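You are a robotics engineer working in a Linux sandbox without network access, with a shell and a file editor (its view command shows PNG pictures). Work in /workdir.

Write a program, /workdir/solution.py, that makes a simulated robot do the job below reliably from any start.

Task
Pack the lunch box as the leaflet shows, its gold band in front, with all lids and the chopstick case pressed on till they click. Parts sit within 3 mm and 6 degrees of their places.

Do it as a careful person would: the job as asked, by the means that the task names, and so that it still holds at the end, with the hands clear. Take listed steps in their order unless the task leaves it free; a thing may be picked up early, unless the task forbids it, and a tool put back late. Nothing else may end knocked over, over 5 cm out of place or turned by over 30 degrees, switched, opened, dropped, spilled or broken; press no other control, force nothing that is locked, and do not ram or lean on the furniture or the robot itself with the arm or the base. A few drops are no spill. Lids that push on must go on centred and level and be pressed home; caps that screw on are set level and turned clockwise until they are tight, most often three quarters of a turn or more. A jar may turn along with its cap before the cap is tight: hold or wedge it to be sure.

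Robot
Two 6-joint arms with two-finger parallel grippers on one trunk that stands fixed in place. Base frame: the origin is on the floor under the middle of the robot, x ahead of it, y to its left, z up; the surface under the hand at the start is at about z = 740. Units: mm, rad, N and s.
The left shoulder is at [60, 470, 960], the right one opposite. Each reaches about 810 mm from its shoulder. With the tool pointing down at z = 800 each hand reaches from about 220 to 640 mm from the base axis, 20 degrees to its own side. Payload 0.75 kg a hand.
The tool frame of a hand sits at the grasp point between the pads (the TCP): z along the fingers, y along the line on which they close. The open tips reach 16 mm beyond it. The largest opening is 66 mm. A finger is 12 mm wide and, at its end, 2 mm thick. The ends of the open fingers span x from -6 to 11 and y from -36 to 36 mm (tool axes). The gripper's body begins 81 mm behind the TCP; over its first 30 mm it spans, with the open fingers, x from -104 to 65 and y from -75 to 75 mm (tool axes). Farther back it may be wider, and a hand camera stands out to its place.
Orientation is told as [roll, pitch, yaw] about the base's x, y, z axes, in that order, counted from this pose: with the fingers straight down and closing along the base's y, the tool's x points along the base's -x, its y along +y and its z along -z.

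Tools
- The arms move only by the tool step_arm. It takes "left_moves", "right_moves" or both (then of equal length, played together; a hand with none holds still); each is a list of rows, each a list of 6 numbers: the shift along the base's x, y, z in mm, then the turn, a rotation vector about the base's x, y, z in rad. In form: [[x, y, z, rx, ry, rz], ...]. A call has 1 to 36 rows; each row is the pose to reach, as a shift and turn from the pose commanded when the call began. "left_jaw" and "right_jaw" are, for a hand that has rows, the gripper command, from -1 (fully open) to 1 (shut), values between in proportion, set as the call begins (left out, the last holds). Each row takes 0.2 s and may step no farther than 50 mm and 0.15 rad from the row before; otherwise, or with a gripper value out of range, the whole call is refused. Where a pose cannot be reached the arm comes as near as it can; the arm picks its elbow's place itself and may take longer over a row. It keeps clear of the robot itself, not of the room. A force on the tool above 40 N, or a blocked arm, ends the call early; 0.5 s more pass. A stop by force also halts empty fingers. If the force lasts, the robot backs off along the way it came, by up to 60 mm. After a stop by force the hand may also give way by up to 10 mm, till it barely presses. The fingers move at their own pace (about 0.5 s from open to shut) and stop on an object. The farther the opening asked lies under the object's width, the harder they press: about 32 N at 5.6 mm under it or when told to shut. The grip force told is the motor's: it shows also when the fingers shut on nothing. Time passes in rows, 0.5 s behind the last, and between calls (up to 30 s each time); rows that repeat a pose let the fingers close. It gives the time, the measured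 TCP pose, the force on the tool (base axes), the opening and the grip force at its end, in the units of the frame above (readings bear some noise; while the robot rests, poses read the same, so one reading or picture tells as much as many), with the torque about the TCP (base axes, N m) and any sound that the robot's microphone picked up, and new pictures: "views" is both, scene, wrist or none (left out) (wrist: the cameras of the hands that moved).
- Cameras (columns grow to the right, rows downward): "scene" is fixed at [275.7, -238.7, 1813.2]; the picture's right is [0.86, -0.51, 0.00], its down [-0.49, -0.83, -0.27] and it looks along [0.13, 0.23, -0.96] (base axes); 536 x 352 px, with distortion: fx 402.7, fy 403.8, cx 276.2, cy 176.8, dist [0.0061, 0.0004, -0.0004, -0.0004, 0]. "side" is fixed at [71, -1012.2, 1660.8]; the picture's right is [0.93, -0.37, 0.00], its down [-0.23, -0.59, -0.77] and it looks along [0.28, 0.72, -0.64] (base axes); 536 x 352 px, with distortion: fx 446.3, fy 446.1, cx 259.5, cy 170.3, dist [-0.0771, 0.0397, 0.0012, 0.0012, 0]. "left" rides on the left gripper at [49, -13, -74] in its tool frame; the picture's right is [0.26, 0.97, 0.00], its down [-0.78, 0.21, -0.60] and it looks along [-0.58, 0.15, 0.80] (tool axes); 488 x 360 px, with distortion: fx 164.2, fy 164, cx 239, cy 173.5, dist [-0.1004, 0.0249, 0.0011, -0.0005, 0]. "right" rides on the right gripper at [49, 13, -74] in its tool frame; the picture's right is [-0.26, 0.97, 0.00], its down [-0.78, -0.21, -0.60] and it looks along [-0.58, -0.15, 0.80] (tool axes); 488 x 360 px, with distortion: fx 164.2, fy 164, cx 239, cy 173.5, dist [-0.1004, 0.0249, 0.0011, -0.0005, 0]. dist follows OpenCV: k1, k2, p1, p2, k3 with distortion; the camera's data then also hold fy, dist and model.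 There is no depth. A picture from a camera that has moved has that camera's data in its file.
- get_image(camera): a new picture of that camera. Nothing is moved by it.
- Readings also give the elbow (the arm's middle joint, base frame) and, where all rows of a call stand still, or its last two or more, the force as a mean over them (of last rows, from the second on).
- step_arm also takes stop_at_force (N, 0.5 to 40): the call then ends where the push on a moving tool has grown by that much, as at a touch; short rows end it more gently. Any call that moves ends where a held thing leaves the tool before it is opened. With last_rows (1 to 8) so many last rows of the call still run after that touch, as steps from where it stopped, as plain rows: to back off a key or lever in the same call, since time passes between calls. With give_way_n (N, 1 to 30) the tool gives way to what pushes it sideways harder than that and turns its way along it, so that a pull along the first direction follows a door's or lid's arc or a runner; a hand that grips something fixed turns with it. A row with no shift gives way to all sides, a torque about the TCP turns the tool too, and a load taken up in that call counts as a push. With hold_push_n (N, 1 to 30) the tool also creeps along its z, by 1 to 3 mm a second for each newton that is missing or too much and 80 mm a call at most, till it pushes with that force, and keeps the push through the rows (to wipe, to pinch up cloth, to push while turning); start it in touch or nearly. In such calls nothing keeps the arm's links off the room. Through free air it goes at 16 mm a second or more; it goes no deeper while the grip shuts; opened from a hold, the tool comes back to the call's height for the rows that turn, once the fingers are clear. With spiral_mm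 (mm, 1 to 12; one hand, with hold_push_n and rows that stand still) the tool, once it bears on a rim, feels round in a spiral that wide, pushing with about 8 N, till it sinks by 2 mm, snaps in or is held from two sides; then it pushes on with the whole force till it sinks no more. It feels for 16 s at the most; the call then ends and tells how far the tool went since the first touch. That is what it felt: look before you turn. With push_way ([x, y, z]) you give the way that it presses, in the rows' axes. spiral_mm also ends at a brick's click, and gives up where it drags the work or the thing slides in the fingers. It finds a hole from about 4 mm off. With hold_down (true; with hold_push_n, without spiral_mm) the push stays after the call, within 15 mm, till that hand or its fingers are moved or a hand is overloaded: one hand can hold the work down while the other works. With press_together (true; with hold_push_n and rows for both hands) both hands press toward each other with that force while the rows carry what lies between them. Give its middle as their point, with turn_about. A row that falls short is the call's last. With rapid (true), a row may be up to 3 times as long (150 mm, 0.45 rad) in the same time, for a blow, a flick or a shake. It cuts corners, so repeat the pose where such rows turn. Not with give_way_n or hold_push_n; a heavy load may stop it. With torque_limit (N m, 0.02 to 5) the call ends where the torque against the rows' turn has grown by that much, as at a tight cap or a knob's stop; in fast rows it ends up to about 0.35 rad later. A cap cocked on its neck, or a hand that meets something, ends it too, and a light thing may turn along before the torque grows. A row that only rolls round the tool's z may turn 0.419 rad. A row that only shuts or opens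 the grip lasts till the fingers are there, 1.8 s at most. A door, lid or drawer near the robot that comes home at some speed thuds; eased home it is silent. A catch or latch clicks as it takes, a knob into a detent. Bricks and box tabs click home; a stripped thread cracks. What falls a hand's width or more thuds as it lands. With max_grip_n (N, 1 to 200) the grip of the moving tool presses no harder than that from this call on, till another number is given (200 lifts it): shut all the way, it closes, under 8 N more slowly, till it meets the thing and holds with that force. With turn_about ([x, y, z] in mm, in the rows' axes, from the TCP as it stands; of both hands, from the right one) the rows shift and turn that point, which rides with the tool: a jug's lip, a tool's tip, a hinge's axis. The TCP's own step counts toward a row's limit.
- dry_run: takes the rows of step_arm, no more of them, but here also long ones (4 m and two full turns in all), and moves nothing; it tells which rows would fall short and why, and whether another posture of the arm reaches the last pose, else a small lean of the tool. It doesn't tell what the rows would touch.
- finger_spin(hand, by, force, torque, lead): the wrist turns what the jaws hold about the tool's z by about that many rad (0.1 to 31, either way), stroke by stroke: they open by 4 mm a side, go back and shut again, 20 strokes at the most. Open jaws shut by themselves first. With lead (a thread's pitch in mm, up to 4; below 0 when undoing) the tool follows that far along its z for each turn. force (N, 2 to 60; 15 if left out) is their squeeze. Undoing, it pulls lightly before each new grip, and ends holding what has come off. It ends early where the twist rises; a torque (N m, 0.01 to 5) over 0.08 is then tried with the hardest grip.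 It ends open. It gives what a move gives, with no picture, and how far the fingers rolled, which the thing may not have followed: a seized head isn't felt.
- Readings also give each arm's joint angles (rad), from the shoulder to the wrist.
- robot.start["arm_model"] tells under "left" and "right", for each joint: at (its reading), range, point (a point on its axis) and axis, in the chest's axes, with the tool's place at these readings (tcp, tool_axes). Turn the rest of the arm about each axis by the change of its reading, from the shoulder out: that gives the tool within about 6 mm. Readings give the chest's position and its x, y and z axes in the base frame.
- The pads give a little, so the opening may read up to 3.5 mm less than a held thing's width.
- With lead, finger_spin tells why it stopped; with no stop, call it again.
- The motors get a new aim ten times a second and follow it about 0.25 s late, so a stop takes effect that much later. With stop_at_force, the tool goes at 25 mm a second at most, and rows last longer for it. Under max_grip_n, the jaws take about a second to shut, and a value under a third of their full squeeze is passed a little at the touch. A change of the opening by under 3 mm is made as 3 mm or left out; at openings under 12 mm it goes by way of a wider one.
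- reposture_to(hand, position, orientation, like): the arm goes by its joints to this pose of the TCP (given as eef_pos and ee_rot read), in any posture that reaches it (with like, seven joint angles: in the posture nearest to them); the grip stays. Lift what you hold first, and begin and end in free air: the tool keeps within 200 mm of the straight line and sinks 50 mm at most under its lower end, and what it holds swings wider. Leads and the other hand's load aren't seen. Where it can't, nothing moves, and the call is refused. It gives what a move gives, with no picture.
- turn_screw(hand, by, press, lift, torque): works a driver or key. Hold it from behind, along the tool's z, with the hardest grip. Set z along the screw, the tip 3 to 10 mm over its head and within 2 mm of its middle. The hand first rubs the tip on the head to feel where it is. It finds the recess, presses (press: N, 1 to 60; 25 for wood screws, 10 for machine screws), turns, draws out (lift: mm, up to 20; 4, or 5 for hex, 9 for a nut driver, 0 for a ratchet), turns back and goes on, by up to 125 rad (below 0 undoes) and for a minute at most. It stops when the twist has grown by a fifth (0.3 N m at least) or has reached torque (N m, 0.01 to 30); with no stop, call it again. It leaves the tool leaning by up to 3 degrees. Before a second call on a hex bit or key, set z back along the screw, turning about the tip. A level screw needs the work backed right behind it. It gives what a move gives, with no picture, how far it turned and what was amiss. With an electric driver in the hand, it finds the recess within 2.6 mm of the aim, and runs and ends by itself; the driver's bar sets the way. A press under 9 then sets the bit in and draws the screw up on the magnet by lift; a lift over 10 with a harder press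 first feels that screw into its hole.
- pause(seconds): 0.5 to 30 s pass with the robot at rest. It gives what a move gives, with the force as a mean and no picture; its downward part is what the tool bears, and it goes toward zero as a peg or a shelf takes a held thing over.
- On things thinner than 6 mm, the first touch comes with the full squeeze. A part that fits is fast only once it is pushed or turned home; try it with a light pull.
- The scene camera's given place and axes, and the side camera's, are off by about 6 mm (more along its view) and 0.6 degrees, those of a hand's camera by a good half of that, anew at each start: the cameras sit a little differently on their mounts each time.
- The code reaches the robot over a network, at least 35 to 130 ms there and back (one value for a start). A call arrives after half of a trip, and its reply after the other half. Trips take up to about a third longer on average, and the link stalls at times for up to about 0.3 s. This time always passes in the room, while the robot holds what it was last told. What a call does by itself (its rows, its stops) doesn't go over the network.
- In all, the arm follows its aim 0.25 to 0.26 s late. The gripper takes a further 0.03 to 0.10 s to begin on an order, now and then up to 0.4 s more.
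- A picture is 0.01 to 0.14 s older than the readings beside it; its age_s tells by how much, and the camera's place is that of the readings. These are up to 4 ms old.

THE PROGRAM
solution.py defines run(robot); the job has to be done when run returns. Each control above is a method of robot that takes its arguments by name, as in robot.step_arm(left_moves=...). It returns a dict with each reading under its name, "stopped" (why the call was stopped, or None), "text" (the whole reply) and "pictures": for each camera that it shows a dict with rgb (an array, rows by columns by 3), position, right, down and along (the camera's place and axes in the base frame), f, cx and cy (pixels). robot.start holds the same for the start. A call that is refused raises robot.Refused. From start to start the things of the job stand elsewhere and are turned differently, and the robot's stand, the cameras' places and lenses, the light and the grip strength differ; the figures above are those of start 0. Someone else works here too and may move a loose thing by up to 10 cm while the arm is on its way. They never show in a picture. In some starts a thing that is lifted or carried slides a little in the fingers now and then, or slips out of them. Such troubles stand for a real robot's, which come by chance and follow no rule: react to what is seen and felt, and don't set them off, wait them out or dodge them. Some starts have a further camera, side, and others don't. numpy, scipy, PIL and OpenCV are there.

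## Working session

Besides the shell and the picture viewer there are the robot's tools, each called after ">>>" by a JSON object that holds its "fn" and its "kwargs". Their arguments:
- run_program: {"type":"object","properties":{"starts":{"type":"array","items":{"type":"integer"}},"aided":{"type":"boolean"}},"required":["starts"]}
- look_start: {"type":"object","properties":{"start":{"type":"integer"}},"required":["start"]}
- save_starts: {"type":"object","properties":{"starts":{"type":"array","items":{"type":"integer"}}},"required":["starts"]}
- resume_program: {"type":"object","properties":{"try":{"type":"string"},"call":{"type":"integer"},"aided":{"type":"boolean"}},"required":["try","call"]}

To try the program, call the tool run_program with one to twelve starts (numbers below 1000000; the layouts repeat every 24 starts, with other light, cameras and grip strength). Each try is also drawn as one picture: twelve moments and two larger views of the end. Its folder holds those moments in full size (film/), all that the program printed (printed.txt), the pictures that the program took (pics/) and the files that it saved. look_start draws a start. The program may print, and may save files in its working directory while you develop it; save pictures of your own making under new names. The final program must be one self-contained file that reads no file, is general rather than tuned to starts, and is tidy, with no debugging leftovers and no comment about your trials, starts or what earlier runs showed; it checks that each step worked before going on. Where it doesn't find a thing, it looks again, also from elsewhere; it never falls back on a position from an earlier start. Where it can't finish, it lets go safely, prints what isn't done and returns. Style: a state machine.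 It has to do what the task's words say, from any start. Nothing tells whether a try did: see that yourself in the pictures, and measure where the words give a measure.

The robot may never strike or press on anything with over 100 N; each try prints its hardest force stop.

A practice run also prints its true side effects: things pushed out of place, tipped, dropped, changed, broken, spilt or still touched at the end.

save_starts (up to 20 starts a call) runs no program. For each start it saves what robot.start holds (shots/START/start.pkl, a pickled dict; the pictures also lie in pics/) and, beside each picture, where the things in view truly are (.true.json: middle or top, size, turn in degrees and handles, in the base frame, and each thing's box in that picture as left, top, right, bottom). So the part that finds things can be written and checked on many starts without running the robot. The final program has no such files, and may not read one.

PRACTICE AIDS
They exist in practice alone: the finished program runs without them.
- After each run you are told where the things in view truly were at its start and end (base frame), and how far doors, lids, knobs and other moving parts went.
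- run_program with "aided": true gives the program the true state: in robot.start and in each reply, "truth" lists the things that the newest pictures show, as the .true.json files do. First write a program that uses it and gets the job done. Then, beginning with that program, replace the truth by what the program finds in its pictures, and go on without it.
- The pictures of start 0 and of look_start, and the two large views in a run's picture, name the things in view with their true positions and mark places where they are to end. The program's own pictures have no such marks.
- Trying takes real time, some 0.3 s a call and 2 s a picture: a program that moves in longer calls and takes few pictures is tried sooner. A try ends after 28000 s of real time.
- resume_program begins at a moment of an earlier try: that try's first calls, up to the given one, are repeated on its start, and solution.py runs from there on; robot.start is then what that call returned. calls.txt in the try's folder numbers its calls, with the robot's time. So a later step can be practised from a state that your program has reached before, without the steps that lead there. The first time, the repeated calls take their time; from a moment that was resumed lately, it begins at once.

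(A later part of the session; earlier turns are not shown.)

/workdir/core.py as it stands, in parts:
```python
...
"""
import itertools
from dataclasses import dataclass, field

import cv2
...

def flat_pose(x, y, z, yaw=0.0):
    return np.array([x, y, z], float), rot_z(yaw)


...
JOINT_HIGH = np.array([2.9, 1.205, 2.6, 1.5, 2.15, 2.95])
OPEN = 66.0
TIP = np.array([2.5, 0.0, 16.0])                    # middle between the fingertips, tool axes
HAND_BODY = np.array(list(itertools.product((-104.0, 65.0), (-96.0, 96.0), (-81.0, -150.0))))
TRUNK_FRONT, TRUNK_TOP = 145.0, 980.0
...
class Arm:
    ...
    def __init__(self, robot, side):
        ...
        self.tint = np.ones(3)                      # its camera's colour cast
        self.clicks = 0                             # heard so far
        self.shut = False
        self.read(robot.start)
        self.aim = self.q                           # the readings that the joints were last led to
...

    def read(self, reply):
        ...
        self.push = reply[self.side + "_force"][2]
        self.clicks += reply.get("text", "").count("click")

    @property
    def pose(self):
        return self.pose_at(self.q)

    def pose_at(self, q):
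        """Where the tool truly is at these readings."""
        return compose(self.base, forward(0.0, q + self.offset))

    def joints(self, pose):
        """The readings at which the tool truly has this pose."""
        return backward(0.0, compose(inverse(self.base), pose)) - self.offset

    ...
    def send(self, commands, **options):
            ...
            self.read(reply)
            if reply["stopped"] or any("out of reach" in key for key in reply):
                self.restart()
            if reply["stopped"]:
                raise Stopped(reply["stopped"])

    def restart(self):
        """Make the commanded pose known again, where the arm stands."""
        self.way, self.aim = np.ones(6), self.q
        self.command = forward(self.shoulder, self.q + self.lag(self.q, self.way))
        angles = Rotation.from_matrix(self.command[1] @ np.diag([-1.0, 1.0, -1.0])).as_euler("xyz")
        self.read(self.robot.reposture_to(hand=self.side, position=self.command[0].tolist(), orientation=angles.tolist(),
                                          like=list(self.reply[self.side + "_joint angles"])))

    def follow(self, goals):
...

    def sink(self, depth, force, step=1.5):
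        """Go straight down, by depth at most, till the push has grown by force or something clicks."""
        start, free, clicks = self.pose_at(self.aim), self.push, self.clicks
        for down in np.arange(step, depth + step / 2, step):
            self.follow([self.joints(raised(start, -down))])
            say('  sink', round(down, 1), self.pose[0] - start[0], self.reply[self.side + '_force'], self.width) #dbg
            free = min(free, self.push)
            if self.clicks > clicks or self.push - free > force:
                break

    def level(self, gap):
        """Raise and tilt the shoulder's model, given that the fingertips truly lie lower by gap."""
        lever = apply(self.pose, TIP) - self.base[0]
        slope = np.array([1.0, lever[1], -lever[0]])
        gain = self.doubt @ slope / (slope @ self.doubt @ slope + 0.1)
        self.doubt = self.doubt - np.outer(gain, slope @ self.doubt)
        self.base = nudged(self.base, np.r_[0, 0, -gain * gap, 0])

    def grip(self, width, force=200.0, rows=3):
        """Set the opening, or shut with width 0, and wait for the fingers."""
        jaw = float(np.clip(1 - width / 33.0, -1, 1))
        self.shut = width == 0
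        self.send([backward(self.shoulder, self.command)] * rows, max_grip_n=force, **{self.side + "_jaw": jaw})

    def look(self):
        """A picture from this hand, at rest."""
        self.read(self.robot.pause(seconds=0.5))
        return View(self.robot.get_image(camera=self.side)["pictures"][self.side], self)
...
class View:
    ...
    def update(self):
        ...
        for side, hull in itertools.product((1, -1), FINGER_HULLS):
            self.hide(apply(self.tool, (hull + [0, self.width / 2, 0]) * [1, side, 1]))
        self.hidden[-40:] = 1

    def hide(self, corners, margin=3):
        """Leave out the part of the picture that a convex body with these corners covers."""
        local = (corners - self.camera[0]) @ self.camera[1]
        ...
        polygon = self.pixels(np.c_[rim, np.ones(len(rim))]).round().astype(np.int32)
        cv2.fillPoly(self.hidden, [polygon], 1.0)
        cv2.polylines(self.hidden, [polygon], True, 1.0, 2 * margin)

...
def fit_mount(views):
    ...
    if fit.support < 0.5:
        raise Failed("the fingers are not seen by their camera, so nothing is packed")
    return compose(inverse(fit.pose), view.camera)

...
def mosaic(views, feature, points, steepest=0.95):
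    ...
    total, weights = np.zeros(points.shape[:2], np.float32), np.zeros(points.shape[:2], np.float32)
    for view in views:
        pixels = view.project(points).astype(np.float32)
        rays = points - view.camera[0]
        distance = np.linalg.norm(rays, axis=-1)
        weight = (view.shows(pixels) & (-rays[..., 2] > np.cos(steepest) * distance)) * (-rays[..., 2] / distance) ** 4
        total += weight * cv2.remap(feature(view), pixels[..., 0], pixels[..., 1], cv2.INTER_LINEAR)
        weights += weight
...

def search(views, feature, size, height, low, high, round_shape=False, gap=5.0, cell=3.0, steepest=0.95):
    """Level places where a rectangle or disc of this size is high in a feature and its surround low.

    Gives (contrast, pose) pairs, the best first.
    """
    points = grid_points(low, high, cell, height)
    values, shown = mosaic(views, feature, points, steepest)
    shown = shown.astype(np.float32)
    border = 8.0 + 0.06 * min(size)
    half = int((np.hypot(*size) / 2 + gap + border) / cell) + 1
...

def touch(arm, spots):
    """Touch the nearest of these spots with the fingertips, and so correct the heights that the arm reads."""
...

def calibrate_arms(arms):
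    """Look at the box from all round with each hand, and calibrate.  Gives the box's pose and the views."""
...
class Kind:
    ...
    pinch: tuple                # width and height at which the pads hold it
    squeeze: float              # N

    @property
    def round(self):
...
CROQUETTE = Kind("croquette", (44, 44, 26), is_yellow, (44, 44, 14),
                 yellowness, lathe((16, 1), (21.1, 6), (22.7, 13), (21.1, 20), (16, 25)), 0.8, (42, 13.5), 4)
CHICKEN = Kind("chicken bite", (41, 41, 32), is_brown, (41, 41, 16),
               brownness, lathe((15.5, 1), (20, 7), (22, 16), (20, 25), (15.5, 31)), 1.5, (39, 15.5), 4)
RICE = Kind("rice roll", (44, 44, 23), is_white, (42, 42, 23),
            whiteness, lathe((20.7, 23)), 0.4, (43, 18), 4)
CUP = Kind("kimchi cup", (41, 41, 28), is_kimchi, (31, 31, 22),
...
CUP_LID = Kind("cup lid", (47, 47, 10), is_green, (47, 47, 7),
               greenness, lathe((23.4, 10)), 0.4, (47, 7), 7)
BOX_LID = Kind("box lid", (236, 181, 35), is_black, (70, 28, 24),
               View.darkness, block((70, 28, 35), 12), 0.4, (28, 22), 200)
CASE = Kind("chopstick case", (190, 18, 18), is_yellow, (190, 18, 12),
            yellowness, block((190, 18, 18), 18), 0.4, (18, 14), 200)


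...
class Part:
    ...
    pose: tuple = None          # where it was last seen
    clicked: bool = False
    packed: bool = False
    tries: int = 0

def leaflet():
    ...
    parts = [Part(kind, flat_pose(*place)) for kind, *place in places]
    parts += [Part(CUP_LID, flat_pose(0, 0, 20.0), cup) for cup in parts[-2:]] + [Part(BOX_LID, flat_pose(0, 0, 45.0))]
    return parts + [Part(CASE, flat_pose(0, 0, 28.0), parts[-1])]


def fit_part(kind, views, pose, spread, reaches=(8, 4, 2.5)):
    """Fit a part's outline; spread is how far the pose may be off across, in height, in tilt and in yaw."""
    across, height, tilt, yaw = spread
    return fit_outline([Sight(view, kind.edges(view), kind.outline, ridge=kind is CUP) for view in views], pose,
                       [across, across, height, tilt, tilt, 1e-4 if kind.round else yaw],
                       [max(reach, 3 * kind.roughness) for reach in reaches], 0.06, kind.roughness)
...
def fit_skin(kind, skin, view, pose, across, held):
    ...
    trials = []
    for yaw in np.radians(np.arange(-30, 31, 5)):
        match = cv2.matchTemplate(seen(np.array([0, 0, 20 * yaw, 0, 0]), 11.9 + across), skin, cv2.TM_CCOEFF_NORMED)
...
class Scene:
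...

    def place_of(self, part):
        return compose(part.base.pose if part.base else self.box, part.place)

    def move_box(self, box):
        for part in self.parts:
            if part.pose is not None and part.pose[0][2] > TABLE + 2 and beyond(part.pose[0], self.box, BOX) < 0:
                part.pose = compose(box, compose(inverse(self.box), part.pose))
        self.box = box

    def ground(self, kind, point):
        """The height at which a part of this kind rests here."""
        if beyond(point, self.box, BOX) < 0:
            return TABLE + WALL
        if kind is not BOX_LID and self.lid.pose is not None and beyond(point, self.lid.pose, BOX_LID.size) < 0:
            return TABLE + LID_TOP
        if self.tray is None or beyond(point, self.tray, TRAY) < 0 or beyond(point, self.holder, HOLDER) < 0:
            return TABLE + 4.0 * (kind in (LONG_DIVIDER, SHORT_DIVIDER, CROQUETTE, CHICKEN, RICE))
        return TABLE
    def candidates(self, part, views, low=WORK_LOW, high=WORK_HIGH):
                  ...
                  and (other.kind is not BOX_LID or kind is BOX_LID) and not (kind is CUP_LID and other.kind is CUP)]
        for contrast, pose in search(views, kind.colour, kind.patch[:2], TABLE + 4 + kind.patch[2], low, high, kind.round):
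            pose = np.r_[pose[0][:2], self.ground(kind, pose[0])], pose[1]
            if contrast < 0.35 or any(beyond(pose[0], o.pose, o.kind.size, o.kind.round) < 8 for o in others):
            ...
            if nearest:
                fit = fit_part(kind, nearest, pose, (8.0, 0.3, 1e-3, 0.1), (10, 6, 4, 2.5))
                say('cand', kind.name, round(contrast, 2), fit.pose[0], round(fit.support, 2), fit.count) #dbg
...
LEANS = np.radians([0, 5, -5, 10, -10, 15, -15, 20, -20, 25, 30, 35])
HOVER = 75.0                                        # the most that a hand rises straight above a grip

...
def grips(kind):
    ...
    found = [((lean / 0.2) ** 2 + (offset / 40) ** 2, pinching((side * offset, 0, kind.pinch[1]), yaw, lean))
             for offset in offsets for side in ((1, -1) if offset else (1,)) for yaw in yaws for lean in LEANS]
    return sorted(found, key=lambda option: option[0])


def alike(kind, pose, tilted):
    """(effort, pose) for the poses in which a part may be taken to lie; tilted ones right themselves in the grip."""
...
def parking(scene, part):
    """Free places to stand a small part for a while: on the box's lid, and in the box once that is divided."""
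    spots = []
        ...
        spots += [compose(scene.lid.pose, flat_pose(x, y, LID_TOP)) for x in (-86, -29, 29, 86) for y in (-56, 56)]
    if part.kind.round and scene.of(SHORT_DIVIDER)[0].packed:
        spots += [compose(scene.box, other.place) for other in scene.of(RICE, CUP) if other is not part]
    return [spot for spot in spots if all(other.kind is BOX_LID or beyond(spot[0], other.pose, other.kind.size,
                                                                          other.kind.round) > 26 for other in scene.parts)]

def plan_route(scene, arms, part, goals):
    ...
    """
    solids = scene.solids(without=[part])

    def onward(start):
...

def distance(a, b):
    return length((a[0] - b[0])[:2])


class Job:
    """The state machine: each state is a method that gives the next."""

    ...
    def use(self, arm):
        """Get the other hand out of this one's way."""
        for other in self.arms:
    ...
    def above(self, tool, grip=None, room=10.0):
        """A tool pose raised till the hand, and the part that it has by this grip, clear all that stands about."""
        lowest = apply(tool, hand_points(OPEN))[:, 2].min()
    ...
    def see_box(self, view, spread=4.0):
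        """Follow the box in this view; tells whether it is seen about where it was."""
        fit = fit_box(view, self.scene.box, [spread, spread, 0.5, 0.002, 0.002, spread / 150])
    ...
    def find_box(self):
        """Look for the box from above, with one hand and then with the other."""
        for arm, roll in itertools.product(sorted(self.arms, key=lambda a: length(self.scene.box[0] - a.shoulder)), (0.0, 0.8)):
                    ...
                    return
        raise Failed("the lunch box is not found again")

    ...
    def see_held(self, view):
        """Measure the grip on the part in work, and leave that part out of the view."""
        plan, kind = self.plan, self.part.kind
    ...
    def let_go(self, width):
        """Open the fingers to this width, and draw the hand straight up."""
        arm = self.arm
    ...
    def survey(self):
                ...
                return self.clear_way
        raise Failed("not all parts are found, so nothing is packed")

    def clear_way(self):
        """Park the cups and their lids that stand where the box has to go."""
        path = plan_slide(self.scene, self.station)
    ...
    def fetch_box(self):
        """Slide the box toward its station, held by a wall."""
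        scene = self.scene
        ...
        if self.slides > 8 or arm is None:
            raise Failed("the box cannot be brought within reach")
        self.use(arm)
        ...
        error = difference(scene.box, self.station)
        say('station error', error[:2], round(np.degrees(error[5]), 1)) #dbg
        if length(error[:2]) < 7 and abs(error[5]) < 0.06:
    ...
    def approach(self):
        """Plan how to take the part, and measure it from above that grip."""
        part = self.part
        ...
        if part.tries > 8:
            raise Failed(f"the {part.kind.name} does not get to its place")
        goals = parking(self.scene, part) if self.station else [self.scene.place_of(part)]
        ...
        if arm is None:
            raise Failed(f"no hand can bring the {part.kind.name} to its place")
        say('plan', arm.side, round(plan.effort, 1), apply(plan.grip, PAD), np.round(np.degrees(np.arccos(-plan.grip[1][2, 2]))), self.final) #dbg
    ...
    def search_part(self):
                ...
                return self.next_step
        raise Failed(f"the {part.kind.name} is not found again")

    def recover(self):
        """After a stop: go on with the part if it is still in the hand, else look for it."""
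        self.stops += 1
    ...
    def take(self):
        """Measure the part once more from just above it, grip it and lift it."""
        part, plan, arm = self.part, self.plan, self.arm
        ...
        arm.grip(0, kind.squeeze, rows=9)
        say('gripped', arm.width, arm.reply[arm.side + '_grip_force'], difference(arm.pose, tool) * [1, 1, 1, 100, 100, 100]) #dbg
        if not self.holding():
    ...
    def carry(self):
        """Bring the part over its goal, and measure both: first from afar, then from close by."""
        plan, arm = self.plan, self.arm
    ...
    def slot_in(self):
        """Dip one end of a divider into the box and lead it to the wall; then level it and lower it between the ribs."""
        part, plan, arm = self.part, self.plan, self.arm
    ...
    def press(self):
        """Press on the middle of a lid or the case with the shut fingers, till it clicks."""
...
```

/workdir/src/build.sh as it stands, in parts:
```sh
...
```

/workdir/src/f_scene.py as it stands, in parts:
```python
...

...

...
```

```bash
cd /workdir/src; cp -r ../src ../tmp/src_020; python - <<'E'
def sub(f,*pairs):
    s=open(f).read()
    for a,b in pairs:
        assert s.count(a)==1,(f,a,s.count(a)); s=s.replace(a,b)
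    open(f,'w').write(s)
def cut(f,a,b,new):
    s=open(f).read(); i=s.index(a); j=s.index(b,i) if b else len(s); open(f,'w').write(s[:i]+new+s[j:])
sub('b_arm.py',
 ("        self.clicks = 0                             # heard so far\n        self.shut = False\n","        self.shut = self.clicked = False\n"),
 ('''        self.clicks += reply.get("text", "").count("click")\n''','''        self.clicked |= any(sound in str(reply.get("heard")) for sound in ("snap", "click"))\n'''),
 ('''            if reply["stopped"] or any("out of reach" in key for key in reply):
                self.restart()
            if reply["stopped"]:
                raise Stopped(reply["stopped"])
''','''            if reply["stopped"]:
                self.command, self.aim = forward(self.shoulder, self.q), self.q
                raise Stopped(reply["stopped"])
            if any("out of reach" in key for key in reply):
                self.restart()
'''),
 ('''        self.read(self.robot.reposture_to(hand=self.side, position=self.command[0].tolist(), orientation=angles.tolist(),
                                          like=list(self.reply[self.side + "_joint angles"])))
''','''        with contextlib.suppress(self.robot.Refused):
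            self.read(self.robot.reposture_to(hand=self.side, position=self.command[0].tolist(),
                                              orientation=angles.tolist(), like=list(self.reply[self.side + "_joint angles"])))
'''))
cut('b_arm.py','    def sink(','    def grip(','''    def sink(self, depth, force, step=1.5):
        """Go straight down, by depth at most, till the push has grown by force or something clicks.

        Once the tool is held up, each joint is led on by its share of an upright push, so that nothing is dragged.
        """
        start, free, clicked = self.pose_at(self.aim), self.push, self.clicked
        slope = self.jacobian(self.aim, TIP)[2]
        lead = 0.0
        while self.clicked == clicked and self.push < min(free + force, MOST_PUSH) and lead < depth + force:
            sunk = start[0][2] - self.pose[0][2]
            if sunk > depth - step / 2:
                break
            lead += step if self.push < 20 else 1.0
            sunk = min(lead, sunk + step)
            self.follow([self.joints(raised(start, -sunk)) - (lead - sunk) * slope / (slope @ slope)])
            say('  sink', round(lead, 1), self.pose[0] - start[0], self.reply[self.side + '_force'], self.width) #dbg
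            free = min(free, self.push)

    def level(self, point, gap):
        """Raise and tilt the shoulder's model, given that at this point the fingertips truly lie lower by gap."""
        lever = point - self.base[0]
        slope = np.array([1.0, lever[1], -lever[0]])
        gain = self.doubt @ slope / (slope @ self.doubt @ slope + 0.2)
        self.doubt = self.doubt - np.outer(gain, slope @ self.doubt)
        self.base = nudged(self.base, np.r_[0, 0, -gain * gap, 0])

''')
sub('b_arm.py',("OPEN = 66.0\n","OPEN = 66.0\nMOST_PUSH = 35.0\n"))
sub('a_base.py',("import itertools\nfrom dataclasses import dataclass, field\n","import contextlib\nimport itertools\nfrom dataclasses import dataclass\n"),
 ('''def flat_pose(''','''def distance(a, b):
    """How far two poses lie apart, seen from above."""
    return length((a[0] - b[0])[:2])


def flat_pose('''))
sub('c_view.py',('''            self.hide(apply(self.tool, (hull + [0, self.width / 2, 0]) * [1, side, 1]))
''','''            self.hide(apply(self.tool, (hull + [0, self.width / 2, 0]) * [1, side, 1]), self.hidden)
'''),('''    def hide(self, corners, margin=3):
        """Leave out the part of the picture that a convex body with these corners covers."""''','''    def hide(self, corners, mask, margin=3):
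        """Mark in a mask the part of the picture that a convex body with these corners covers."""'''),
 ("cv2.fillPoly(self.hidden,","cv2.fillPoly(mask,"),("cv2.polylines(self.hidden,","cv2.polylines(mask,"),
 ("def search(views, feature, size, height, low, high, round_shape=False, gap=5.0, cell=3.0, steepest=0.95):","def search(views, feature, size, height, low, high, round_shape=False, known=(), gap=5.0, cell=3.0, steepest=0.95):"),
 ('''    Gives (contrast, pose) pairs, the best first.
''','''    known lists (middle, radius) of discs to leave out.  Gives (contrast, pose) pairs, the best first.
'''),
 ('''    shown = shown.astype(np.float32)
''','''    for middle, radius in known:
        shown &= np.linalg.norm((points - middle)[..., :2], axis=-1) > radius
    values, shown = values * shown, shown.astype(np.float32)
'''))
cut('d_box.py','def touch(','def calibrate_arms','')
sub('d_box.py',('''    for view in views:
        view.update()
    return box
''','''    for view in views:
        view.update()
    for arm in arms:
        arm.level(box[0], 0.0)
    return box
'''))
sub('e_parts.py',('''    @property
    def snaps(self):''','''    @property
    def edible(self):
        return self in (CROQUETTE, CHICKEN, RICE)

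    @property
    def slots(self):
        return self in (LONG_DIVIDER, SHORT_DIVIDER)

    @property
    def snaps(self):'''),
 ("0.8, (42, 13.5), 4)","0.8, (42, 13.5), 3.5)"),("1.5, (39, 15.5), 4)","1.5, (39, 15.5), 3.5)"),("(43, 18), 4)","(43, 18), 3)"),
 ('''    clicked: bool = False
    packed: bool = False
''','''    skin: np.ndarray = None     # the pattern on a food's top
    clicked: bool = False
    packed: bool = False
    flaw: str = None            # what was still amiss when it was left as it is
'''),
 ("flat_pose(0, 0, 20.0), cup)","flat_pose(0, 0, 22.0), cup)"),("flat_pose(0, 0, 45.0))]","flat_pose(0, 0, 46.0))]"),
 ('''def fit_part(kind, views, pose, spread, reaches=(8, 4, 2.5)):
    """Fit a part's outline; spread is how far the pose may be off across, in height, in tilt and in yaw."""
    across, height, tilt, yaw = spread
    return fit_outline([Sight(view, kind.edges(view), kind.outline, ridge=kind is CUP) for view in views], pose,
                       [across,''','''def fit_part(kind, views, pose, spread, reaches=(8, 4, 2.5), neighbours=()):
    """Fit a part's outline; spread is how far the pose may be off across, in height, in tilt and in yaw."""
    across, height, tilt, yaw = spread
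    sights = [Sight(view, kind.edges(view), kind.outline, view.hidden.copy(), kind is CUP) for view in views]
    for sight, other in itertools.product(sights, neighbours):
        sight.view.hide(apply(other.pose, other.kind.corners), sight.hidden, margin=1)
    return fit_outline(sights, pose, [across,'''),
 ("np.arange(-30, 31, 5)","np.arange(-180, 180, 5)"))
sub('f_scene.py',('''    def place_of(self, part):
        return compose(part.base.pose if part.base else self.box, part.place)
''','''    def place_of(self, part):
        """Where a part is to go: on its base as that stands, or with its base once they are joined."""
        if part.base is None:
            return compose(self.box, part.place)
        return compose(self.place_of(part.base) if part.clicked and part.kind is CUP_LID else part.base.pose, part.place)

    def put(self, part, pose):
        """Note a part's new pose; what it is clicked onto comes along."""
        part.pose = pose
        if part.clicked and part.kind is CUP_LID:
            part.base.pose = compose(pose, inverse(part.place))

    def twins(self, part, pose):
        """The parts of the same small kind that stand near this pose, and could blur a part's outline there."""
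        return [other for other in self.of(part.kind) if other is not part and other.pose is not None
                and distance(other.pose, pose) < 120]
'''),
 ('''            return TABLE + 4.0 * (kind in (LONG_DIVIDER, SHORT_DIVIDER, CROQUETTE, CHICKEN, RICE))''','''            return TABLE + 4.0 * (kind.slots or kind.edible)'''),
 ('''        for contrast, pose in search(views, kind.colour, kind.patch[:2], TABLE + 4 + kind.patch[2], low, high, kind.round):
''','''        known = [(other.pose[0], kind.patch[0] / 2 + 2) for other in others if other.kind is kind]
        for contrast, pose in search(views, kind.colour, kind.patch[:2], TABLE + 4 + kind.patch[2], low, high, kind.round, known):
'''),
 ("(8.0, 0.3, 1e-3, 0.1), (10, 6, 4, 2.5))","(8.0, 0.3, 1e-3, 0.1), (10, 6, 4, 2.5), self.twins(part, pose))"))
sub('g_plan.py',('''             for offset in offsets for side in ((1, -1) if offset else (1,)) for yaw in yaws for lean in LEANS]
''','''             for offset in offsets for side in ((1, -1) if offset else (1,)) for yaw in yaws for lean in LEANS]
    if kind.edible:
        found += [(ASKEW + (lean / 0.2) ** 2, pinching((0, 0, kind.pinch[1]), yaw, lean))
                  for yaw in np.radians(np.arange(15, 360, 15)) for lean in (0.0, 0.25)]
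'''),
 ("HOVER = 75.0 ","ASKEW = 12.0                                        # the effort of holding a food otherwise than square\nHOVER = 75.0 "),
 ('''    if part.kind.round and scene.of(SHORT_DIVIDER)[0].packed:''','''    if part.kind.edible:
        spots += [compose(scene.tray, flat_pose(x, y, 4.0)) for x in (-68, 0, 68) for y in (-40, 40)]
    if part.kind.round and scene.of(SHORT_DIVIDER)[0].packed:'''),
 ('''on the box's lid, and in the box once that is divided.''','''on the box's lid or the tray, and in the box once that is divided.'''),
 ('''    return [spot for spot in spots if all(other.kind is BOX_LID or beyond(spot[0], other.pose, other.kind.size,
                                                                          other.kind.round) > 26 for other in scene.parts)]''',
  '''    others = [other for other in scene.parts if other not in (part, scene.lid)]
    return [spot for spot in spots if distance(spot, part.pose) > 12
            and all(beyond(spot[0], other.pose, other.kind.size, other.kind.round) > 26 for other in others)]'''),
 ("    solids = scene.solids(without=[part])\n","    solids = scene.solids(without=[part, part.base] if part.clicked else [part])\n"))
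E
cat > h_job.py <<'E'
# ---------------------------------------------------------------- the job

SURVEY = {"left": ((300, 80), (330, 290), (560, 250)), "right": ((300, -130), (300, -380), (540, -330))}


def is_bare(view, spot):
    """Whether the view shows no part at this spot of the tray."""
    pixels = view.project(spot + lathe((5, 0), (12, 0)))
    return all(sample(colour(view), pixels).mean() < 0.15 for colour in (is_yellow, is_kimchi, is_brown, is_green, is_black))


class Job:
    """The state machine: each state is a method that gives the next."""

    def __init__(self, robot):
        self.robot = robot
        self.arms = [Arm(robot, "left"), Arm(robot, "right")]
        self.arm = self.arms[0]                     # the one at work
        self.scene = self.station = None
        self.part = self.plan = None                # the part in work, and how it is moved
        self.final = False                          # whether that move is to its place
        self.goal_checked = False
        self.slides = self.stops = 0

    def run(self):
        state = self.survey
        state = getattr(self, 'resume', state) #dbg
        while state is not None:
            say('STATE', state.__name__, self.part.kind.name if self.part else '') #dbg
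            remember(self, state) #dbg
            try:
                state = state()
            except Stopped:
                state = self.recover
            except (Failed, self.robot.Refused) as failure:
                print(f"Giving up: {failure}.")
                say('FAILED', failure) #dbg
                state = self.finish

    # ---- moving

    def use(self, arm):
        """Get the other hand out of this one's way."""
        for other in self.arms:
            if other is not arm and distance(other.pose, rest_pose(other)) > 20:
                self.arm = other
                travel(other, rest_pose(other))
        self.arm = arm

    def above(self, tool, grip=None, room=10.0):
        """A tool pose raised till the hand, and the part that it has by this grip, clear all that stands about."""
        lowest = apply(tool, hand_points(OPEN))[:, 2].min()
        if grip is not None:
            lowest = min(lowest, apply(compose(tool, inverse(grip)), block(self.part.kind.size))[:, 2].min())
            lowest -= self.part.place[0][2] * self.part.clicked
        return raised(tool, self.scene.top([self.part]) + room - lowest)

    def nearest_first(self, point):
        """The arms, with an empty hand before a full one and otherwise the nearer first."""
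        return sorted(self.arms, key=lambda arm: (arm.shut, length(point - arm.shoulder)))

    def holding(self):
        if self.part is None or self.plan is None or self.plan.arm is None:
            return False
        width = self.part.kind.pinch[0]
        return self.plan.arm.shut and 0.7 * width - 1.5 < self.plan.arm.width < width + 6

    def let_go(self, width):
        """Open the fingers to this width, and draw the hand straight up."""
        arm = self.arm
        tool = arm.pose
        arm.grip(width, rows=4)
        arm.move(raised(tool, 22), pace=7)
        arm.move(self.above(tool, room=25.0), pace=20)
        arm.grip(OPEN)

    def touch(self, arm, spots, clear):
        """Touch one of these spots with the fingertips, if a look shows it clear, to correct the heights read."""
        self.use(arm)
        for spot in sorted(spots, key=lambda point: length(point - arm.shoulder)):
            toward = arm.shoulder - spot
            turns = [hand_turn(np.arctan2(toward[1], toward[0]), lean) for lean in np.arange(0, 0.45, 0.05)]
            pose = next((pose for pose in ((spot - tool @ TIP, tool) for tool in turns) if arm.margin(raised(pose, 70)) > 3), None)
            if pose is None:
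                continue
            travel(arm, raised(pose, 62))
            if not clear(arm.look(), spot):
                say('not clear', spot) #dbg
                continue
            arm.grip(0)
            arm.settle(raised(pose, 50), within=2.0)
            arm.move(raised(pose, 5), pace=7)
            arm.sink(11, 7.0, step=2.0)
            gap = apply(arm.pose, TIP + [[5, 0, 0], [-5, 0, 0]])[:, 2].min() - spot[2]
            say('level', arm.side, round(gap, 2), spot) #dbg
            if abs(gap) < 5:
                arm.level(spot, gap)
            arm.move(raised(pose, 70))
            arm.grip(OPEN)
            return

    # ---- looking

    def look_over(self, arm, point, height=300.0, roll=0.0):
        self.use(arm)
        travel(arm, view_pose(arm, point, height, back=30.0, roll=roll))
        return arm.look()

    def see_box(self, view, spread=4.0, least=0.65):
        """Follow the box in this view; tells whether it is seen about where it was."""
        fit = fit_box(view, self.scene.box, [spread, spread, 0.4, 0.002, 0.002, spread / 150])
        say('box', view.arm.side, difference(fit.pose, self.scene.box)[[0, 1, 2, 5]] * [1, 1, 1, 100], round(fit.support, 2), fit.count) #dbg
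        if fit.support < least or fit.count < 18:
            return False
        self.scene.move_box(flat_pose(*fit.pose[0][:2], TABLE, yaw_of(fit.pose)))
        return True

    def see_part(self, part, view, spread=4.0, least=0.6):
        """Follow a part in this view, by its skin or else its outline; tells whether it is seen about where it was."""
        pose = None
        if part.skin is not None:
            pose, match = fit_skin(part.kind, part.skin, view, part.pose, 7.0, held=False)
            say('skin', part.kind.name, difference(pose, part.pose)[[0, 1, 5]] * [1, 1, 100], round(match, 2)) #dbg
            if match < 0.5:
                pose = part.skin = None
        if pose is None:
            fit = fit_part(part.kind, [view], part.pose, (spread, 0.5, 0.003, spread / 100),
                           neighbours=self.scene.twins(part, part.pose))
            say('part', part.kind.name, view.arm.side, difference(fit.pose, part.pose)[[0, 1, 2, 5]] * [1, 1, 1, 100], round(fit.support, 2), fit.count) #dbg
            if fit.support < least or fit.count < 15:
                return False
            pose = fit.pose
        self.scene.put(part, flat_pose(*pose[0][:2], part.pose[0][2], yaw_of(pose)))
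        return True

    def see_start(self, view, spread, least=0.6):
        """Follow the part that is to be taken, and the plan with it; tells whether that plan still suits."""
        before = self.part.pose
        seen = self.see_part(self.part, view, spread, least)
        self.plan.start = compose(compose(self.part.pose, inverse(before)), self.plan.start)
        return seen and abs(wrap(yaw_of(self.part.pose) - yaw_of(before))) < 0.15

    def see_held(self, view):
        """Measure the grip on the part in work, and leave that part out of the view."""
        plan, part, kind = self.plan, self.part, self.part.kind
        pose = expected = compose(view.tool, inverse(plan.grip))
        match = 0.0
        if part.skin is not None:
            pose, match = fit_skin(kind, part.skin, view, expected, 7.0, held=True)
        if match < 0.45:
            fits = [fit_part(kind, [view], expected, (3.0, 1.5, 0.02, 0.03), (12, 7, 4, 2.5))]
            if fits[0].support < 0.7 and not kind.edible:
                fits.append(fit_part(kind, [view], expected, (6.0, 5.0, 0.12, 0.06), (24, 16, 10, 6, 4, 2.5)))
            fit = fits[-1] if fits[-1].support > fits[0].support + 0.15 else fits[0]
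            pose = fit.pose if fit.support > 0.5 and fit.count >= 12 else expected
            match = [round(f.support, 2) for f in fits], fit.count #dbg
        say('held', difference(compose(inverse(expected), pose), flat_pose(0, 0, 0)) * [1, 1, 1, 100, 100, 100], match, view.width) #dbg
        plan.grip = compose(inverse(pose), view.tool)
        view.hide(apply(pose, block(CLIP if kind is BOX_LID else kind.size)), view.hidden)

    def goal_base(self):
        """The part on which the planned move ends, if any."""
        lid = self.scene.lid
        if self.final:
            return None if self.part.clicked else self.part.base
        return lid if beyond(self.plan.goal[0], lid.pose, BOX_LID.size) < 0 else None

    def follow_goal(self, observe):
        """Make an observation of what the held part is to go in or on, and shift the goal as that is shifted."""
        base = self.goal_base()
        before = base.pose if base else self.scene.box
        seen = observe(base)
        self.plan.goal = compose(compose(base.pose if base else self.scene.box, inverse(before)), self.plan.goal)
        return seen

    def see_goal(self, view, spread):
        """Follow the goal in this view; tells whether it is seen about where it was."""
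        def observe(base):
            if base is self.scene.lid:
                return self.see_part(base, view, spread)
            seen = self.see_box(view, spread, 0.3 if self.part.kind is BOX_LID else 0.65)
            return (base is not None and self.see_part(base, view, 1.5 if seen else spread)) or seen
        if self.goal_base() is None and beyond(self.plan.goal[0], self.scene.box, BOX) > 0:
            return True
        return self.follow_goal(observe)

    def find_box(self):
        """Look for the box from above, with one hand and then with the other."""
        for arm, roll in itertools.product(self.nearest_first(self.scene.box[0]), (0.0, 0.8)):
            view = self.look_over(arm, self.scene.box[0], 330.0, roll * arm.sign)
            if self.see_box(view):
                return
            guess = search_box(view, self.scene.box[0][:2] - 300, self.scene.box[0][:2] + 300)
            if guess is not None:
                fit = fit_box(view, aligned(guess, self.scene.box), [15, 15, 1, 0.003, 0.003, 0.1], (16, 10, 6, 4, 2.5))
                if fit.support > 0.65:
                    self.scene.move_box(flat_pose(*fit.pose[0][:2], TABLE, yaw_of(fit.pose)))
                    return
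        raise Failed("the lunch box is not found again")

    def find_part(self, part):
        """Look for a part round where it was, then all over the table."""
        views = []
        near = [(self.nearest_first(part.pose[0])[0], part.pose[0], 150.0)]
        far = [(arm, np.r_[spot, TABLE], 600.0) for arm in self.arms for spot in SURVEY[arm.side]]
        for (arm, spot, span), roll in itertools.product(near + far, (0.0, 1.2, -1.2)):
            views = views[-8:] + [self.look_over(arm, spot, 260.0, roll)]
            low, high = np.maximum(part.pose[0][:2] - span, WORK_LOW), np.minimum(part.pose[0][:2] + span, WORK_HIGH)
            pose = next(self.scene.candidates(part, views, low, high), None)
            if pose is not None:
                self.scene.put(part, (pose[0], part.pose[1]) if part.kind.round else aligned(pose, part.pose))
                return
        raise Failed(f"the {part.kind.name} is not found again")

    # ---- states: getting ready

    def survey(self):
        """Calibrate the arms, find all the parts, and choose where to pack."""
        for self.arm in self.arms:
            self.arm.restart()
            travel(self.arm, rest_pose(self.arm))
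        box, views = calibrate_arms(self.arms)
        extra['cal'] = [(a.offset, a.mount, a.base) for a in self.arms]; extra['box'] = box #dbg
        for roll in (0.0, 1.0, -1.0):
            views += [self.look_over(arm, np.r_[spot, TABLE], 340.0, roll) for arm in self.arms for spot in SURVEY[arm.side]]
            scene = Scene(box, views)
            if scene.find_all(views):
                self.station = plan_station(scene, self.arms)
                self.scene = scene
                return self.level_tray
        raise Failed("not all parts are found")

    def level_tray(self):
        tray = self.scene.tray
        self.touch(self.nearest_first(tray[0])[0], apply(tray, [[-34, 0, 4], [34, 0, 4]]), is_bare)
        return self.clear_way

    def clear_way(self):
        """Park the cups and their lids that stand where the box has to go."""
        path = plan_slide(self.scene, self.station)
        self.part = next((part for part in self.scene.of(CUP, CUP_LID) if part.pose[0][2] < TABLE + 2
                          and min(beyond(part.pose[0], box, BOX) for box in path) < 48), None)
        return self.approach if self.part else self.fetch_box

    def fetch_box(self):
        """Slide the box toward its station, held by a wall."""
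        scene = self.scene
        self.slides += 1
        path = plan_slide(scene, self.station)
        arm, grip, count = plan_drag(scene, self.arms, path)
        if self.slides > 8 or arm is None:
            raise Failed("the box cannot be brought within reach")
        self.use(arm)
        arm.grip(30)
        before = scene.box
        travel(arm, raised(compose(scene.box, grip), 45))
        if not self.see_box(arm.look()):
            self.find_box()
            return self.clear_way
        if distance(scene.box, before) > 8:
            return self.clear_way
        arm.settle(raised(compose(scene.box, grip), 30), within=2.0)
        arm.move(compose(scene.box, grip), pace=10)
        arm.grip(0, rows=5)
        say('wall', arm.width) #dbg
        if arm.width > 1.0:
            arm.move(*(compose(box, grip) for box in path[:count]), pace=14)
            scene.move_box(path[count - 1])
        self.let_go(18)
        self.find_box()
        error = difference(scene.box, self.station)
        say('station error', error[:2], round(np.degrees(error[5]), 1)) #dbg
        return self.level_box if length(error[:2]) < 7 and abs(error[5]) < 0.06 else self.clear_way

    def level_box(self):
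        self.station = None
        for arm in sorted(self.arms, key=lambda arm: arm is not self.arm):
            self.touch(arm, apply(self.scene.box, [[x, y, WALL] for x in (-55, 55) for y in (-30, 30)]),
                       lambda view, spot: self.see_box(view))
        return self.next_step

    # ---- states: one part after the other

    def next_step(self):
        if self.station is not None:
            return self.clear_way
        self.part = next((part for part in self.scene.parts if not part.packed), None)
        return self.approach if self.part else self.finish

    def approach(self):
        """Plan how to take the part, and measure it from above that grip."""
        part = self.part
        part.tries += 1
        if part.tries > 10:
            raise Failed(f"the {part.kind.name} does not get to its place")
        goals = parking(self.scene, part) if self.station else [self.scene.place_of(part)]
        _, self.plan, direct = plan_route(self.scene, self.arms, part, goals)
        self.final, self.goal_checked = direct and not self.station, False
        plan, arm = self.plan, self.plan.arm
        if arm is None:
            raise Failed(f"no hand can bring the {part.kind.name} to its place")
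        say('plan', arm.side, round(plan.effort, 1), apply(plan.grip, PAD), np.round(np.degrees(np.arccos(-plan.grip[1][2, 2]))), self.final) #dbg
        self.use(arm)
        if part.kind is BOX_LID and not self.see_box(self.look_over(arm, self.scene.box[0], 260.0)):
            self.find_box()
            return self.approach
        plan.goal = aligned(self.scene.place_of(part), plan.goal) if part.kind is BOX_LID else plan.goal
        if not part.kind.round and not self.see_start(self.look_over(arm, part.pose[0], 230.0), 4.0):
            return self.search_part
        travel(arm, self.above(compose(plan.start, plan.grip), room=20.0))
        return self.take if self.see_start(arm.look(), 4.0 if part.kind.round else 1.5) else self.search_part

    def search_part(self):
        self.find_part(self.part)
        return self.next_step

    def take(self):
        """Measure the part once more from just above it, grip it and lift it."""
        part, plan, arm = self.part, self.plan, self.arm
        kind, tool = part.kind, compose(plan.start, plan.grip)
        solids = self.scene.solids([part, part.base] if part.clicked else [part])
        openings = [min(kind.pinch[0] + more, OPEN) for more in (20, 14, 9, 6)]
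        opening = next((w for w in openings if clearance(apply(tool, hand_points(w)), solids) > 3), kind.pinch[0] + 4)
        rise = next(h for h in np.arange(kind.size[2] - kind.pinch[1] + 16, 200, 3)
                    if clearance(apply(raised(tool, h), hand_points(OPEN)), solids) > 3)
        arm.move(raised(tool, rise), pace=20)
        view = arm.look()
        if not self.see_start(view, 1.5, least=0.45):
            return self.search_part
        if kind.edible and part.skin is None:
            part.skin = skin_of(kind, view, part.pose)
        tool = compose(plan.start, plan.grip)
        arm.grip(opening)
        arm.settle(raised(tool, rise), within=1.2)
        arm.move(raised(tool, 0.7), pace=8)
        arm.grip(0, kind.squeeze, rows=9)
        say('gripped', arm.width, arm.reply[arm.side + '_grip_force'], difference(arm.pose, tool) * [1, 1, 1, 100, 100, 100]) #dbg
        if not self.holding():
            self.let_go(opening)
            return self.search_part
        astray = apply(inverse(plan.start), apply(arm.pose, PAD)) - apply(plan.grip, PAD)
        closing = plan.grip[1][:, 1]
        plan.grip = plan.grip[0] + astray - (astray @ closing) * closing, plan.grip[1]
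        arm.clicked = False
        arm.move(raised(tool, 20), pace=7)
        arm.move(self.above(tool, plan.grip), pace=20)
        return self.carry

    def carry(self):
        """Bring the part over its goal, and measure both: first from afar, then from close by."""
        plan, arm = self.plan, self.plan.arm
        self.use(arm)
        hover = self.above(compose(plan.goal, plan.grip), plan.grip, 45.0)
        travel(arm, hover, hover[0][2], pace=25)
        for spread in (4.0, 1.2):
            view = arm.look()
            if not self.holding():
                return self.recover
            self.see_held(view)
            if not self.see_goal(view, spread) and not self.goal_checked:
                return self.search_goal
            self.goal_checked = True
            hover = self.above(compose(plan.goal, plan.grip), plan.grip, 7.0)
            arm.move(hover, pace=15)
            arm.settle(hover, inverse(plan.grip)[0], tries=1 if spread > 2 else 4)
        say('over', difference(compose(arm.pose, inverse(plan.grip)), compose(hover, inverse(plan.grip))) * [1, 1, 1, 100, 100, 100]) #dbg
        if self.part.kind.slots:
            return self.slot_in
        return self.set_on if self.part.kind.snaps and self.final and not self.part.clicked else self.set_down

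    def search_goal(self):
        """Look with the free hand whether what the held part is to go in or on has been moved."""
        scene = self.scene

        def observe(base):
            box, lid = scene.box, scene.lid.pose
            if base is scene.lid and not base.packed:
                self.find_part(base)
                scene.lid.pose = lid if distance(base.pose, lid) < 5 else base.pose
            else:
                self.find_box()
                scene.move_box(box if distance(scene.box, box) < 5 else scene.box)
        self.follow_goal(observe)
        self.goal_checked = True
        if strain(self.plan.arm, compose(self.plan.goal, self.plan.grip)) == np.inf:
            raise Failed(f"the place of the {self.part.kind.name} has been moved out of reach")
        return self.carry

    def try_again(self):
        """Lift a part that has met something on its way down."""
        self.part.tries += 1
        self.arm.move(self.above(self.arm.pose, self.plan.grip), pace=8)
        if self.part.tries > 10:
            raise Failed(f"the {self.part.kind.name} does not go in")
        return self.carry

    def short_of_goal(self):
        """How far the held part still is above its goal."""
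        return compose(self.arm.pose, inverse(self.plan.grip))[0][2] - self.plan.goal[0][2]

    def slot_in(self):
        """Dip one end of a divider into the box and lead it to the wall; then level it and lower it between the ribs."""
        part, plan, arm = self.part, self.plan, self.arm
        size = part.kind.size[0]

        def held(end, rise, inset, height):
            corner, tilt = np.array([end * size / 2, 0, 0]), rot_y(end * rise / size)
            return compose(compose(plan.goal, (corner - tilt @ corner + [-end * inset, 0, height], tilt)), plan.grip)
        end = max((1, -1), key=lambda end: min(arm.margin(held(end, 15, 4, 58)), 20) + end * apply(plan.grip, PAD)[0] / 20)
        arm.move(held(end, 15, 4, 58), pace=10)
        arm.settle(held(end, 15, 4, 58), inverse(plan.grip)[0], within=1.0)
        arm.move(held(end, 15, 4, 44), pace=5)
        arm.move(held(end, 15, -3.5, 44), pace=2)
        arm.move(held(end, 0, -3.2, 44), pace=4)
        arm.move(held(end, 0, -2.8, 40), pace=2)
        arm.sink(44, 12.0, step=4.0)
        say('down', difference(compose(arm.pose, inverse(plan.grip)), plan.goal) * [1, 1, 1, 100, 100, 100], arm.push) #dbg
        if self.short_of_goal() > 5:
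            return self.try_again
        part.pose = plan.goal
        arm.move(arm.pose)
        self.let_go(14)
        return self.inspect

    def set_down(self):
        part, plan, arm = self.part, self.plan, self.arm
        arm.move(compose(plan.goal, plan.grip), pace=7)
        say('down', difference(compose(arm.pose, inverse(plan.grip)), plan.goal) * [1, 1, 1, 100, 100, 100], arm.push) #dbg
        self.scene.put(part, plan.goal)
        self.let_go(part.kind.pinch[0] + (4 if beyond(plan.goal[0], self.scene.box, BOX) < 0 else 12))
        return self.inspect

    def set_on(self):
        """Lower a lid or the case till it bears on its seat, and press it home where the grip is firm enough."""
        part, plan, arm = self.part, self.plan, self.arm
        arm.move(raised(compose(plan.goal, plan.grip), 12), pace=7)
        arm.sink(14, 5.0)
        say('down', difference(compose(arm.pose, inverse(plan.grip)), plan.goal) * [1, 1, 1, 100, 100, 100], arm.push) #dbg
        if self.short_of_goal() > part.kind.proud + 3 and not arm.clicked:
            return self.try_again
        if part.kind is not CUP_LID and not arm.clicked:
            arm.sink(self.short_of_goal() + 3, MOST_PUSH)
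            say('pressed', difference(compose(arm.pose, inverse(plan.grip)), plan.goal) * [1, 1, 1, 100, 100, 100], arm.push) #dbg
        arm.move(arm.pose)
        return self.release

    def release(self):
        part = self.part
        self.let_go(part.kind.pinch[0] + 4)
        part.pose, part.clicked = self.plan.goal, self.arm.clicked
        return self.inspect if part.clicked else self.press

    def press(self):
        """Press on the middle of a lid or the case with the shut fingers, till it clicks."""
        part, arm = self.part, self.arm
        seat = part.pose
        part.pose = raised(seat, part.kind.proud)
        if not self.see_part(part, arm.look(), 2.0, least=0.45):
            return self.search_part
        tool = compose(self.plan.goal, self.plan.grip)[1]
        top = apply(part.pose, (CASE_SEAT if part.kind is BOX_LID else part.kind.size[2]) * UP)
        tool = top - tool @ TIP, tool
        arm.grip(0, rows=4)
        arm.move(raised(tool, 22), pace=15)
        arm.settle(raised(tool, 22))
        arm.move(raised(tool, 6), pace=6)
        arm.sink(10, 5.0)
        say('contact', difference(arm.pose, tool)[:3], arm.push) #dbg
        if arm.pose[0][2] - tool[0][2] < 3 and not arm.clicked:
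            arm.sink(part.kind.proud + 6, MOST_PUSH)
        say('pressed', difference(arm.pose, tool)[:3], arm.push) #dbg
        arm.move(raised(arm.pose, 12), pace=5)
        arm.move(self.above(tool, room=25.0))
        arm.grip(OPEN)
        if arm.clicked:
            part.pose, part.clicked = raised(part.pose, -part.kind.proud), True
        return self.inspect

    def inspect(self):
        """Measure the part where it has been put; it counts as packed only if that is its place."""
        part, scene = self.part, self.scene
        view = self.arm.look()
        if beyond(part.pose[0], scene.box, BOX) < 0 and not scene.lid.clicked and part is not scene.lid:
            self.see_box(view, 2.0)
        if not self.see_part(part, view, least=0.5):
            return self.search_part
        if self.final:
            off = compose(inverse(scene.place_of(part)), part.pose)
            turned = 0.0 if part.kind in (CUP, CUP_LID) else abs(wrap(yaw_of(off), 2 * np.pi if part.kind.edible else np.pi))
            say('PLACED', part.kind.name, off[0], round(np.degrees(turned), 1), part.clicked) #dbg
            if part.kind.snaps and not part.clicked:
                part.flaw = "is not clicked home"
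            elif length(off[0][:2]) > min(1.7 + 0.1 * part.tries, 2.4) and part.kind.round or length(off[0][:2]) > 3 or turned > 0.08:
                part.flaw = f"is {length(off[0][:2]):.1f} mm and {np.degrees(turned):.0f} degrees off its place"
            else:
                part.flaw = None
            part.packed = part.flaw is None or part.tries >= 7 or (part.clicked and not part.kind.round)
        return self.next_step

    # ---- states: when things go wrong, and the end

    def recover(self):
        """After a stop: go on with the part if it is still in the hand, else look for it."""
        part, arm = self.part, self.arm
        self.stops += 1
        if self.stops > 12 or self.scene is None:
            raise Failed("a hand keeps running into something")
        if self.holding() and arm is self.plan.arm:
            return self.release if arm.clicked and part.kind.snaps else self.try_again
        if part and arm.shut and arm is self.plan.arm:
            part.clicked |= arm.clicked and part.kind.snaps
            part.pose = flat_pose(*arm.pose[0][:2], TABLE, yaw_of(compose(arm.pose, inverse(self.plan.grip))))
        elif arm.shut:
            arm.grip(18, rows=4)
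        arm.move(raised(arm.pose, max(self.above(arm.pose, room=25.0)[0][2] - arm.pose[0][2], 10.0)), pace=12)
        arm.grip(OPEN)
        arm.restart()
        if self.holding():
            return self.carry
        if not self.scene.lid.clicked:
            self.find_box()
        return self.search_part if part else self.next_step

    def finish(self):
        """Put back what a hand still holds, draw the hands clear, and tell what is not done."""
        with contextlib.suppress(Stopped, self.robot.Refused):
            if self.holding():
                plan = self.plan
                self.use(plan.arm)
                travel(self.arm, self.above(compose(plan.start, plan.grip), plan.grip))
                self.arm.move(raised(compose(plan.start, plan.grip), 12), pace=7)
                self.arm.sink(12, 5.0)
                self.let_go(self.part.kind.pinch[0] + 8)
        for arm in self.arms:
            with contextlib.suppress(Stopped, self.robot.Refused):
                if arm.shut:
                    arm.grip(arm.width + 12)
                travel(arm, rest_pose(arm))
        for part in self.scene.parts if self.scene else leaflet():
            if part.flaw or not part.packed:
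                print(f"Not done: the {part.kind.name} {part.flaw or 'is not packed'}.")


def run(robot):
    Job(robot).run()
E
python - <<'E'
def sub(f,*pairs):
    s=open(f).read()
    for a,b in pairs:
        assert s.count(a)==1,(f,a,s.count(a)); s=s.replace(a,b)
    open(f,'w').write(s)
sub('e_parts.py',("    squeeze: float              # N\n","    squeeze: float              # N\n    proud: float = 0.0          # how far it stands above its seat before it clicks\n"),
 ("(47, 7), 7)","(47, 7), 7, 1.5)"),("(28, 22), 200)","(28, 22), 200, 2.0)"),("(18, 14), 200)\n","(18, 14), 200, 5.0)\nCASE_SEAT = 28.0                # height of the clip's floor over the lid's underside\n"),("flat_pose(0, 0, 28.0)","flat_pose(0, 0, CASE_SEAT)"))
sub('c_view.py',("their camera, so nothing is packed","their camera"))
s=open('d_box.py').read().replace(", so nothing is packed",""); open('d_box.py','w').write(s)
s=open('g_plan.py').read().replace(", so nothing is packed",""); open('g_plan.py','w').write(s)
E
sh build.sh; cd ..; python -c "import core"; python -m pyflakes core.py 2>&1 | grep -v "'say'\|'extra'\|'remember'" | head
```

```text
python3.13: No module named pyflakes
```

```bash
cd /workdir/src; cat > ../tmp/ed.py <<'E'
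import os
os.chdir('/workdir/src')
def sub(f,*pairs):
    s=open(f).read()
    for a,b in pairs:
        assert s.count(a)==1,(f,a,s.count(a)); s=s.replace(a,b)
    open(f,'w').write(s)
def cut(f,a,b,new):
    s=open(f).read(); i=s.index(a); j=s.index(b,i) if b else len(s); open(f,'w').write(s[:i]+new+s[j:])
E
cd ../tmp; python - <<'E'
from ed import *
cut('f_scene.py','    def ground(','    def candidates','''    def ground(self, part, point):
        """The height at which a part rests here."""
        kind, lid = part.kind, self.lid.pose
        if kind.snaps and (part.base is None or part.base.packed):
            seat = compose(part.base.pose if part.base else self.box, part.place)[0]
            if length((point - seat)[:2]) < 14:
                return seat[2] + kind.proud * (not part.clicked)
        if kind is not BOX_LID and lid is not None and beyond(point, lid, BOX_LID.size) < 0:
            return lid[0][2] + LID_TOP
        if beyond(point, self.box, BOX) < 0:
            return TABLE + (WALL if kind.round or kind.slots else BOX[2])
        if self.tray is None:
            return TABLE + 4.0 * (kind.slots or kind.edible)
        return TABLE + 4.0 * (beyond(point, self.tray, TRAY) < 0 or beyond(point, self.holder, HOLDER) < 0)

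''')
sub('f_scene.py',("self.ground(kind, pose[0])]","self.ground(part, pose[0])]"),
("        for contrast, pose in search(views, kind.colour, kind.patch[:2], TABLE + 4 + kind.patch[2], low,","        height = kind.patch[2] + (TABLE + 4 if part.pose is None else self.ground(part, part.pose[0]))\n        for contrast, pose in search(views, kind.colour, kind.patch[:2], height, low,"),
("and (other.kind is not BOX_LID or kind is BOX_LID) and not (kind is CUP_LID and other.kind is CUP)]","and other.kind is not BOX_LID and other is not part.base\n                  and not (other.packed and kind in (BOX_LID, CASE))]"))
sub('h_job.py',('''        self.let_go(part.kind.pinch[0] + 4)
        part.pose, part.clicked = self.plan.goal, self.arm.clicked
        return self.inspect if part.clicked else self.press
''','''        part.pose = raised(self.plan.goal, part.kind.proud)
        self.let_go(part.kind.pinch[0] + 4)
        return self.inspect if self.note_click() else self.press

    def note_click(self):
        """Tells whether the part in work has just clicked home.  The box's lid and the case are then there for good."""
        part = self.part
        if not self.arm.clicked or not part.kind.snaps or part.clicked:
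            return False
        part.pose, part.clicked, part.packed = raised(part.pose, -part.kind.proud), True, not part.kind.round
        return True
'''),('''        seat = part.pose
        part.pose = raised(seat, part.kind.proud)
''',''),('''        if arm.clicked:
            part.pose, part.clicked = raised(part.pose, -part.kind.proud), True
''','''        self.note_click()
'''),(" or part.tries >= 7 or (part.clicked and not part.kind.round)"," or part.tries >= 7 or part.packed"),
("            part.clicked |= arm.clicked and part.kind.snaps\n","            self.note_click()\n"),
("not scene.lid.clicked and part is not scene.lid:","part not in scene.of(BOX_LID, CASE):"))
E
sh ../src/build.sh; cd ..; python -c "import core"
```

```text
(no output)
```

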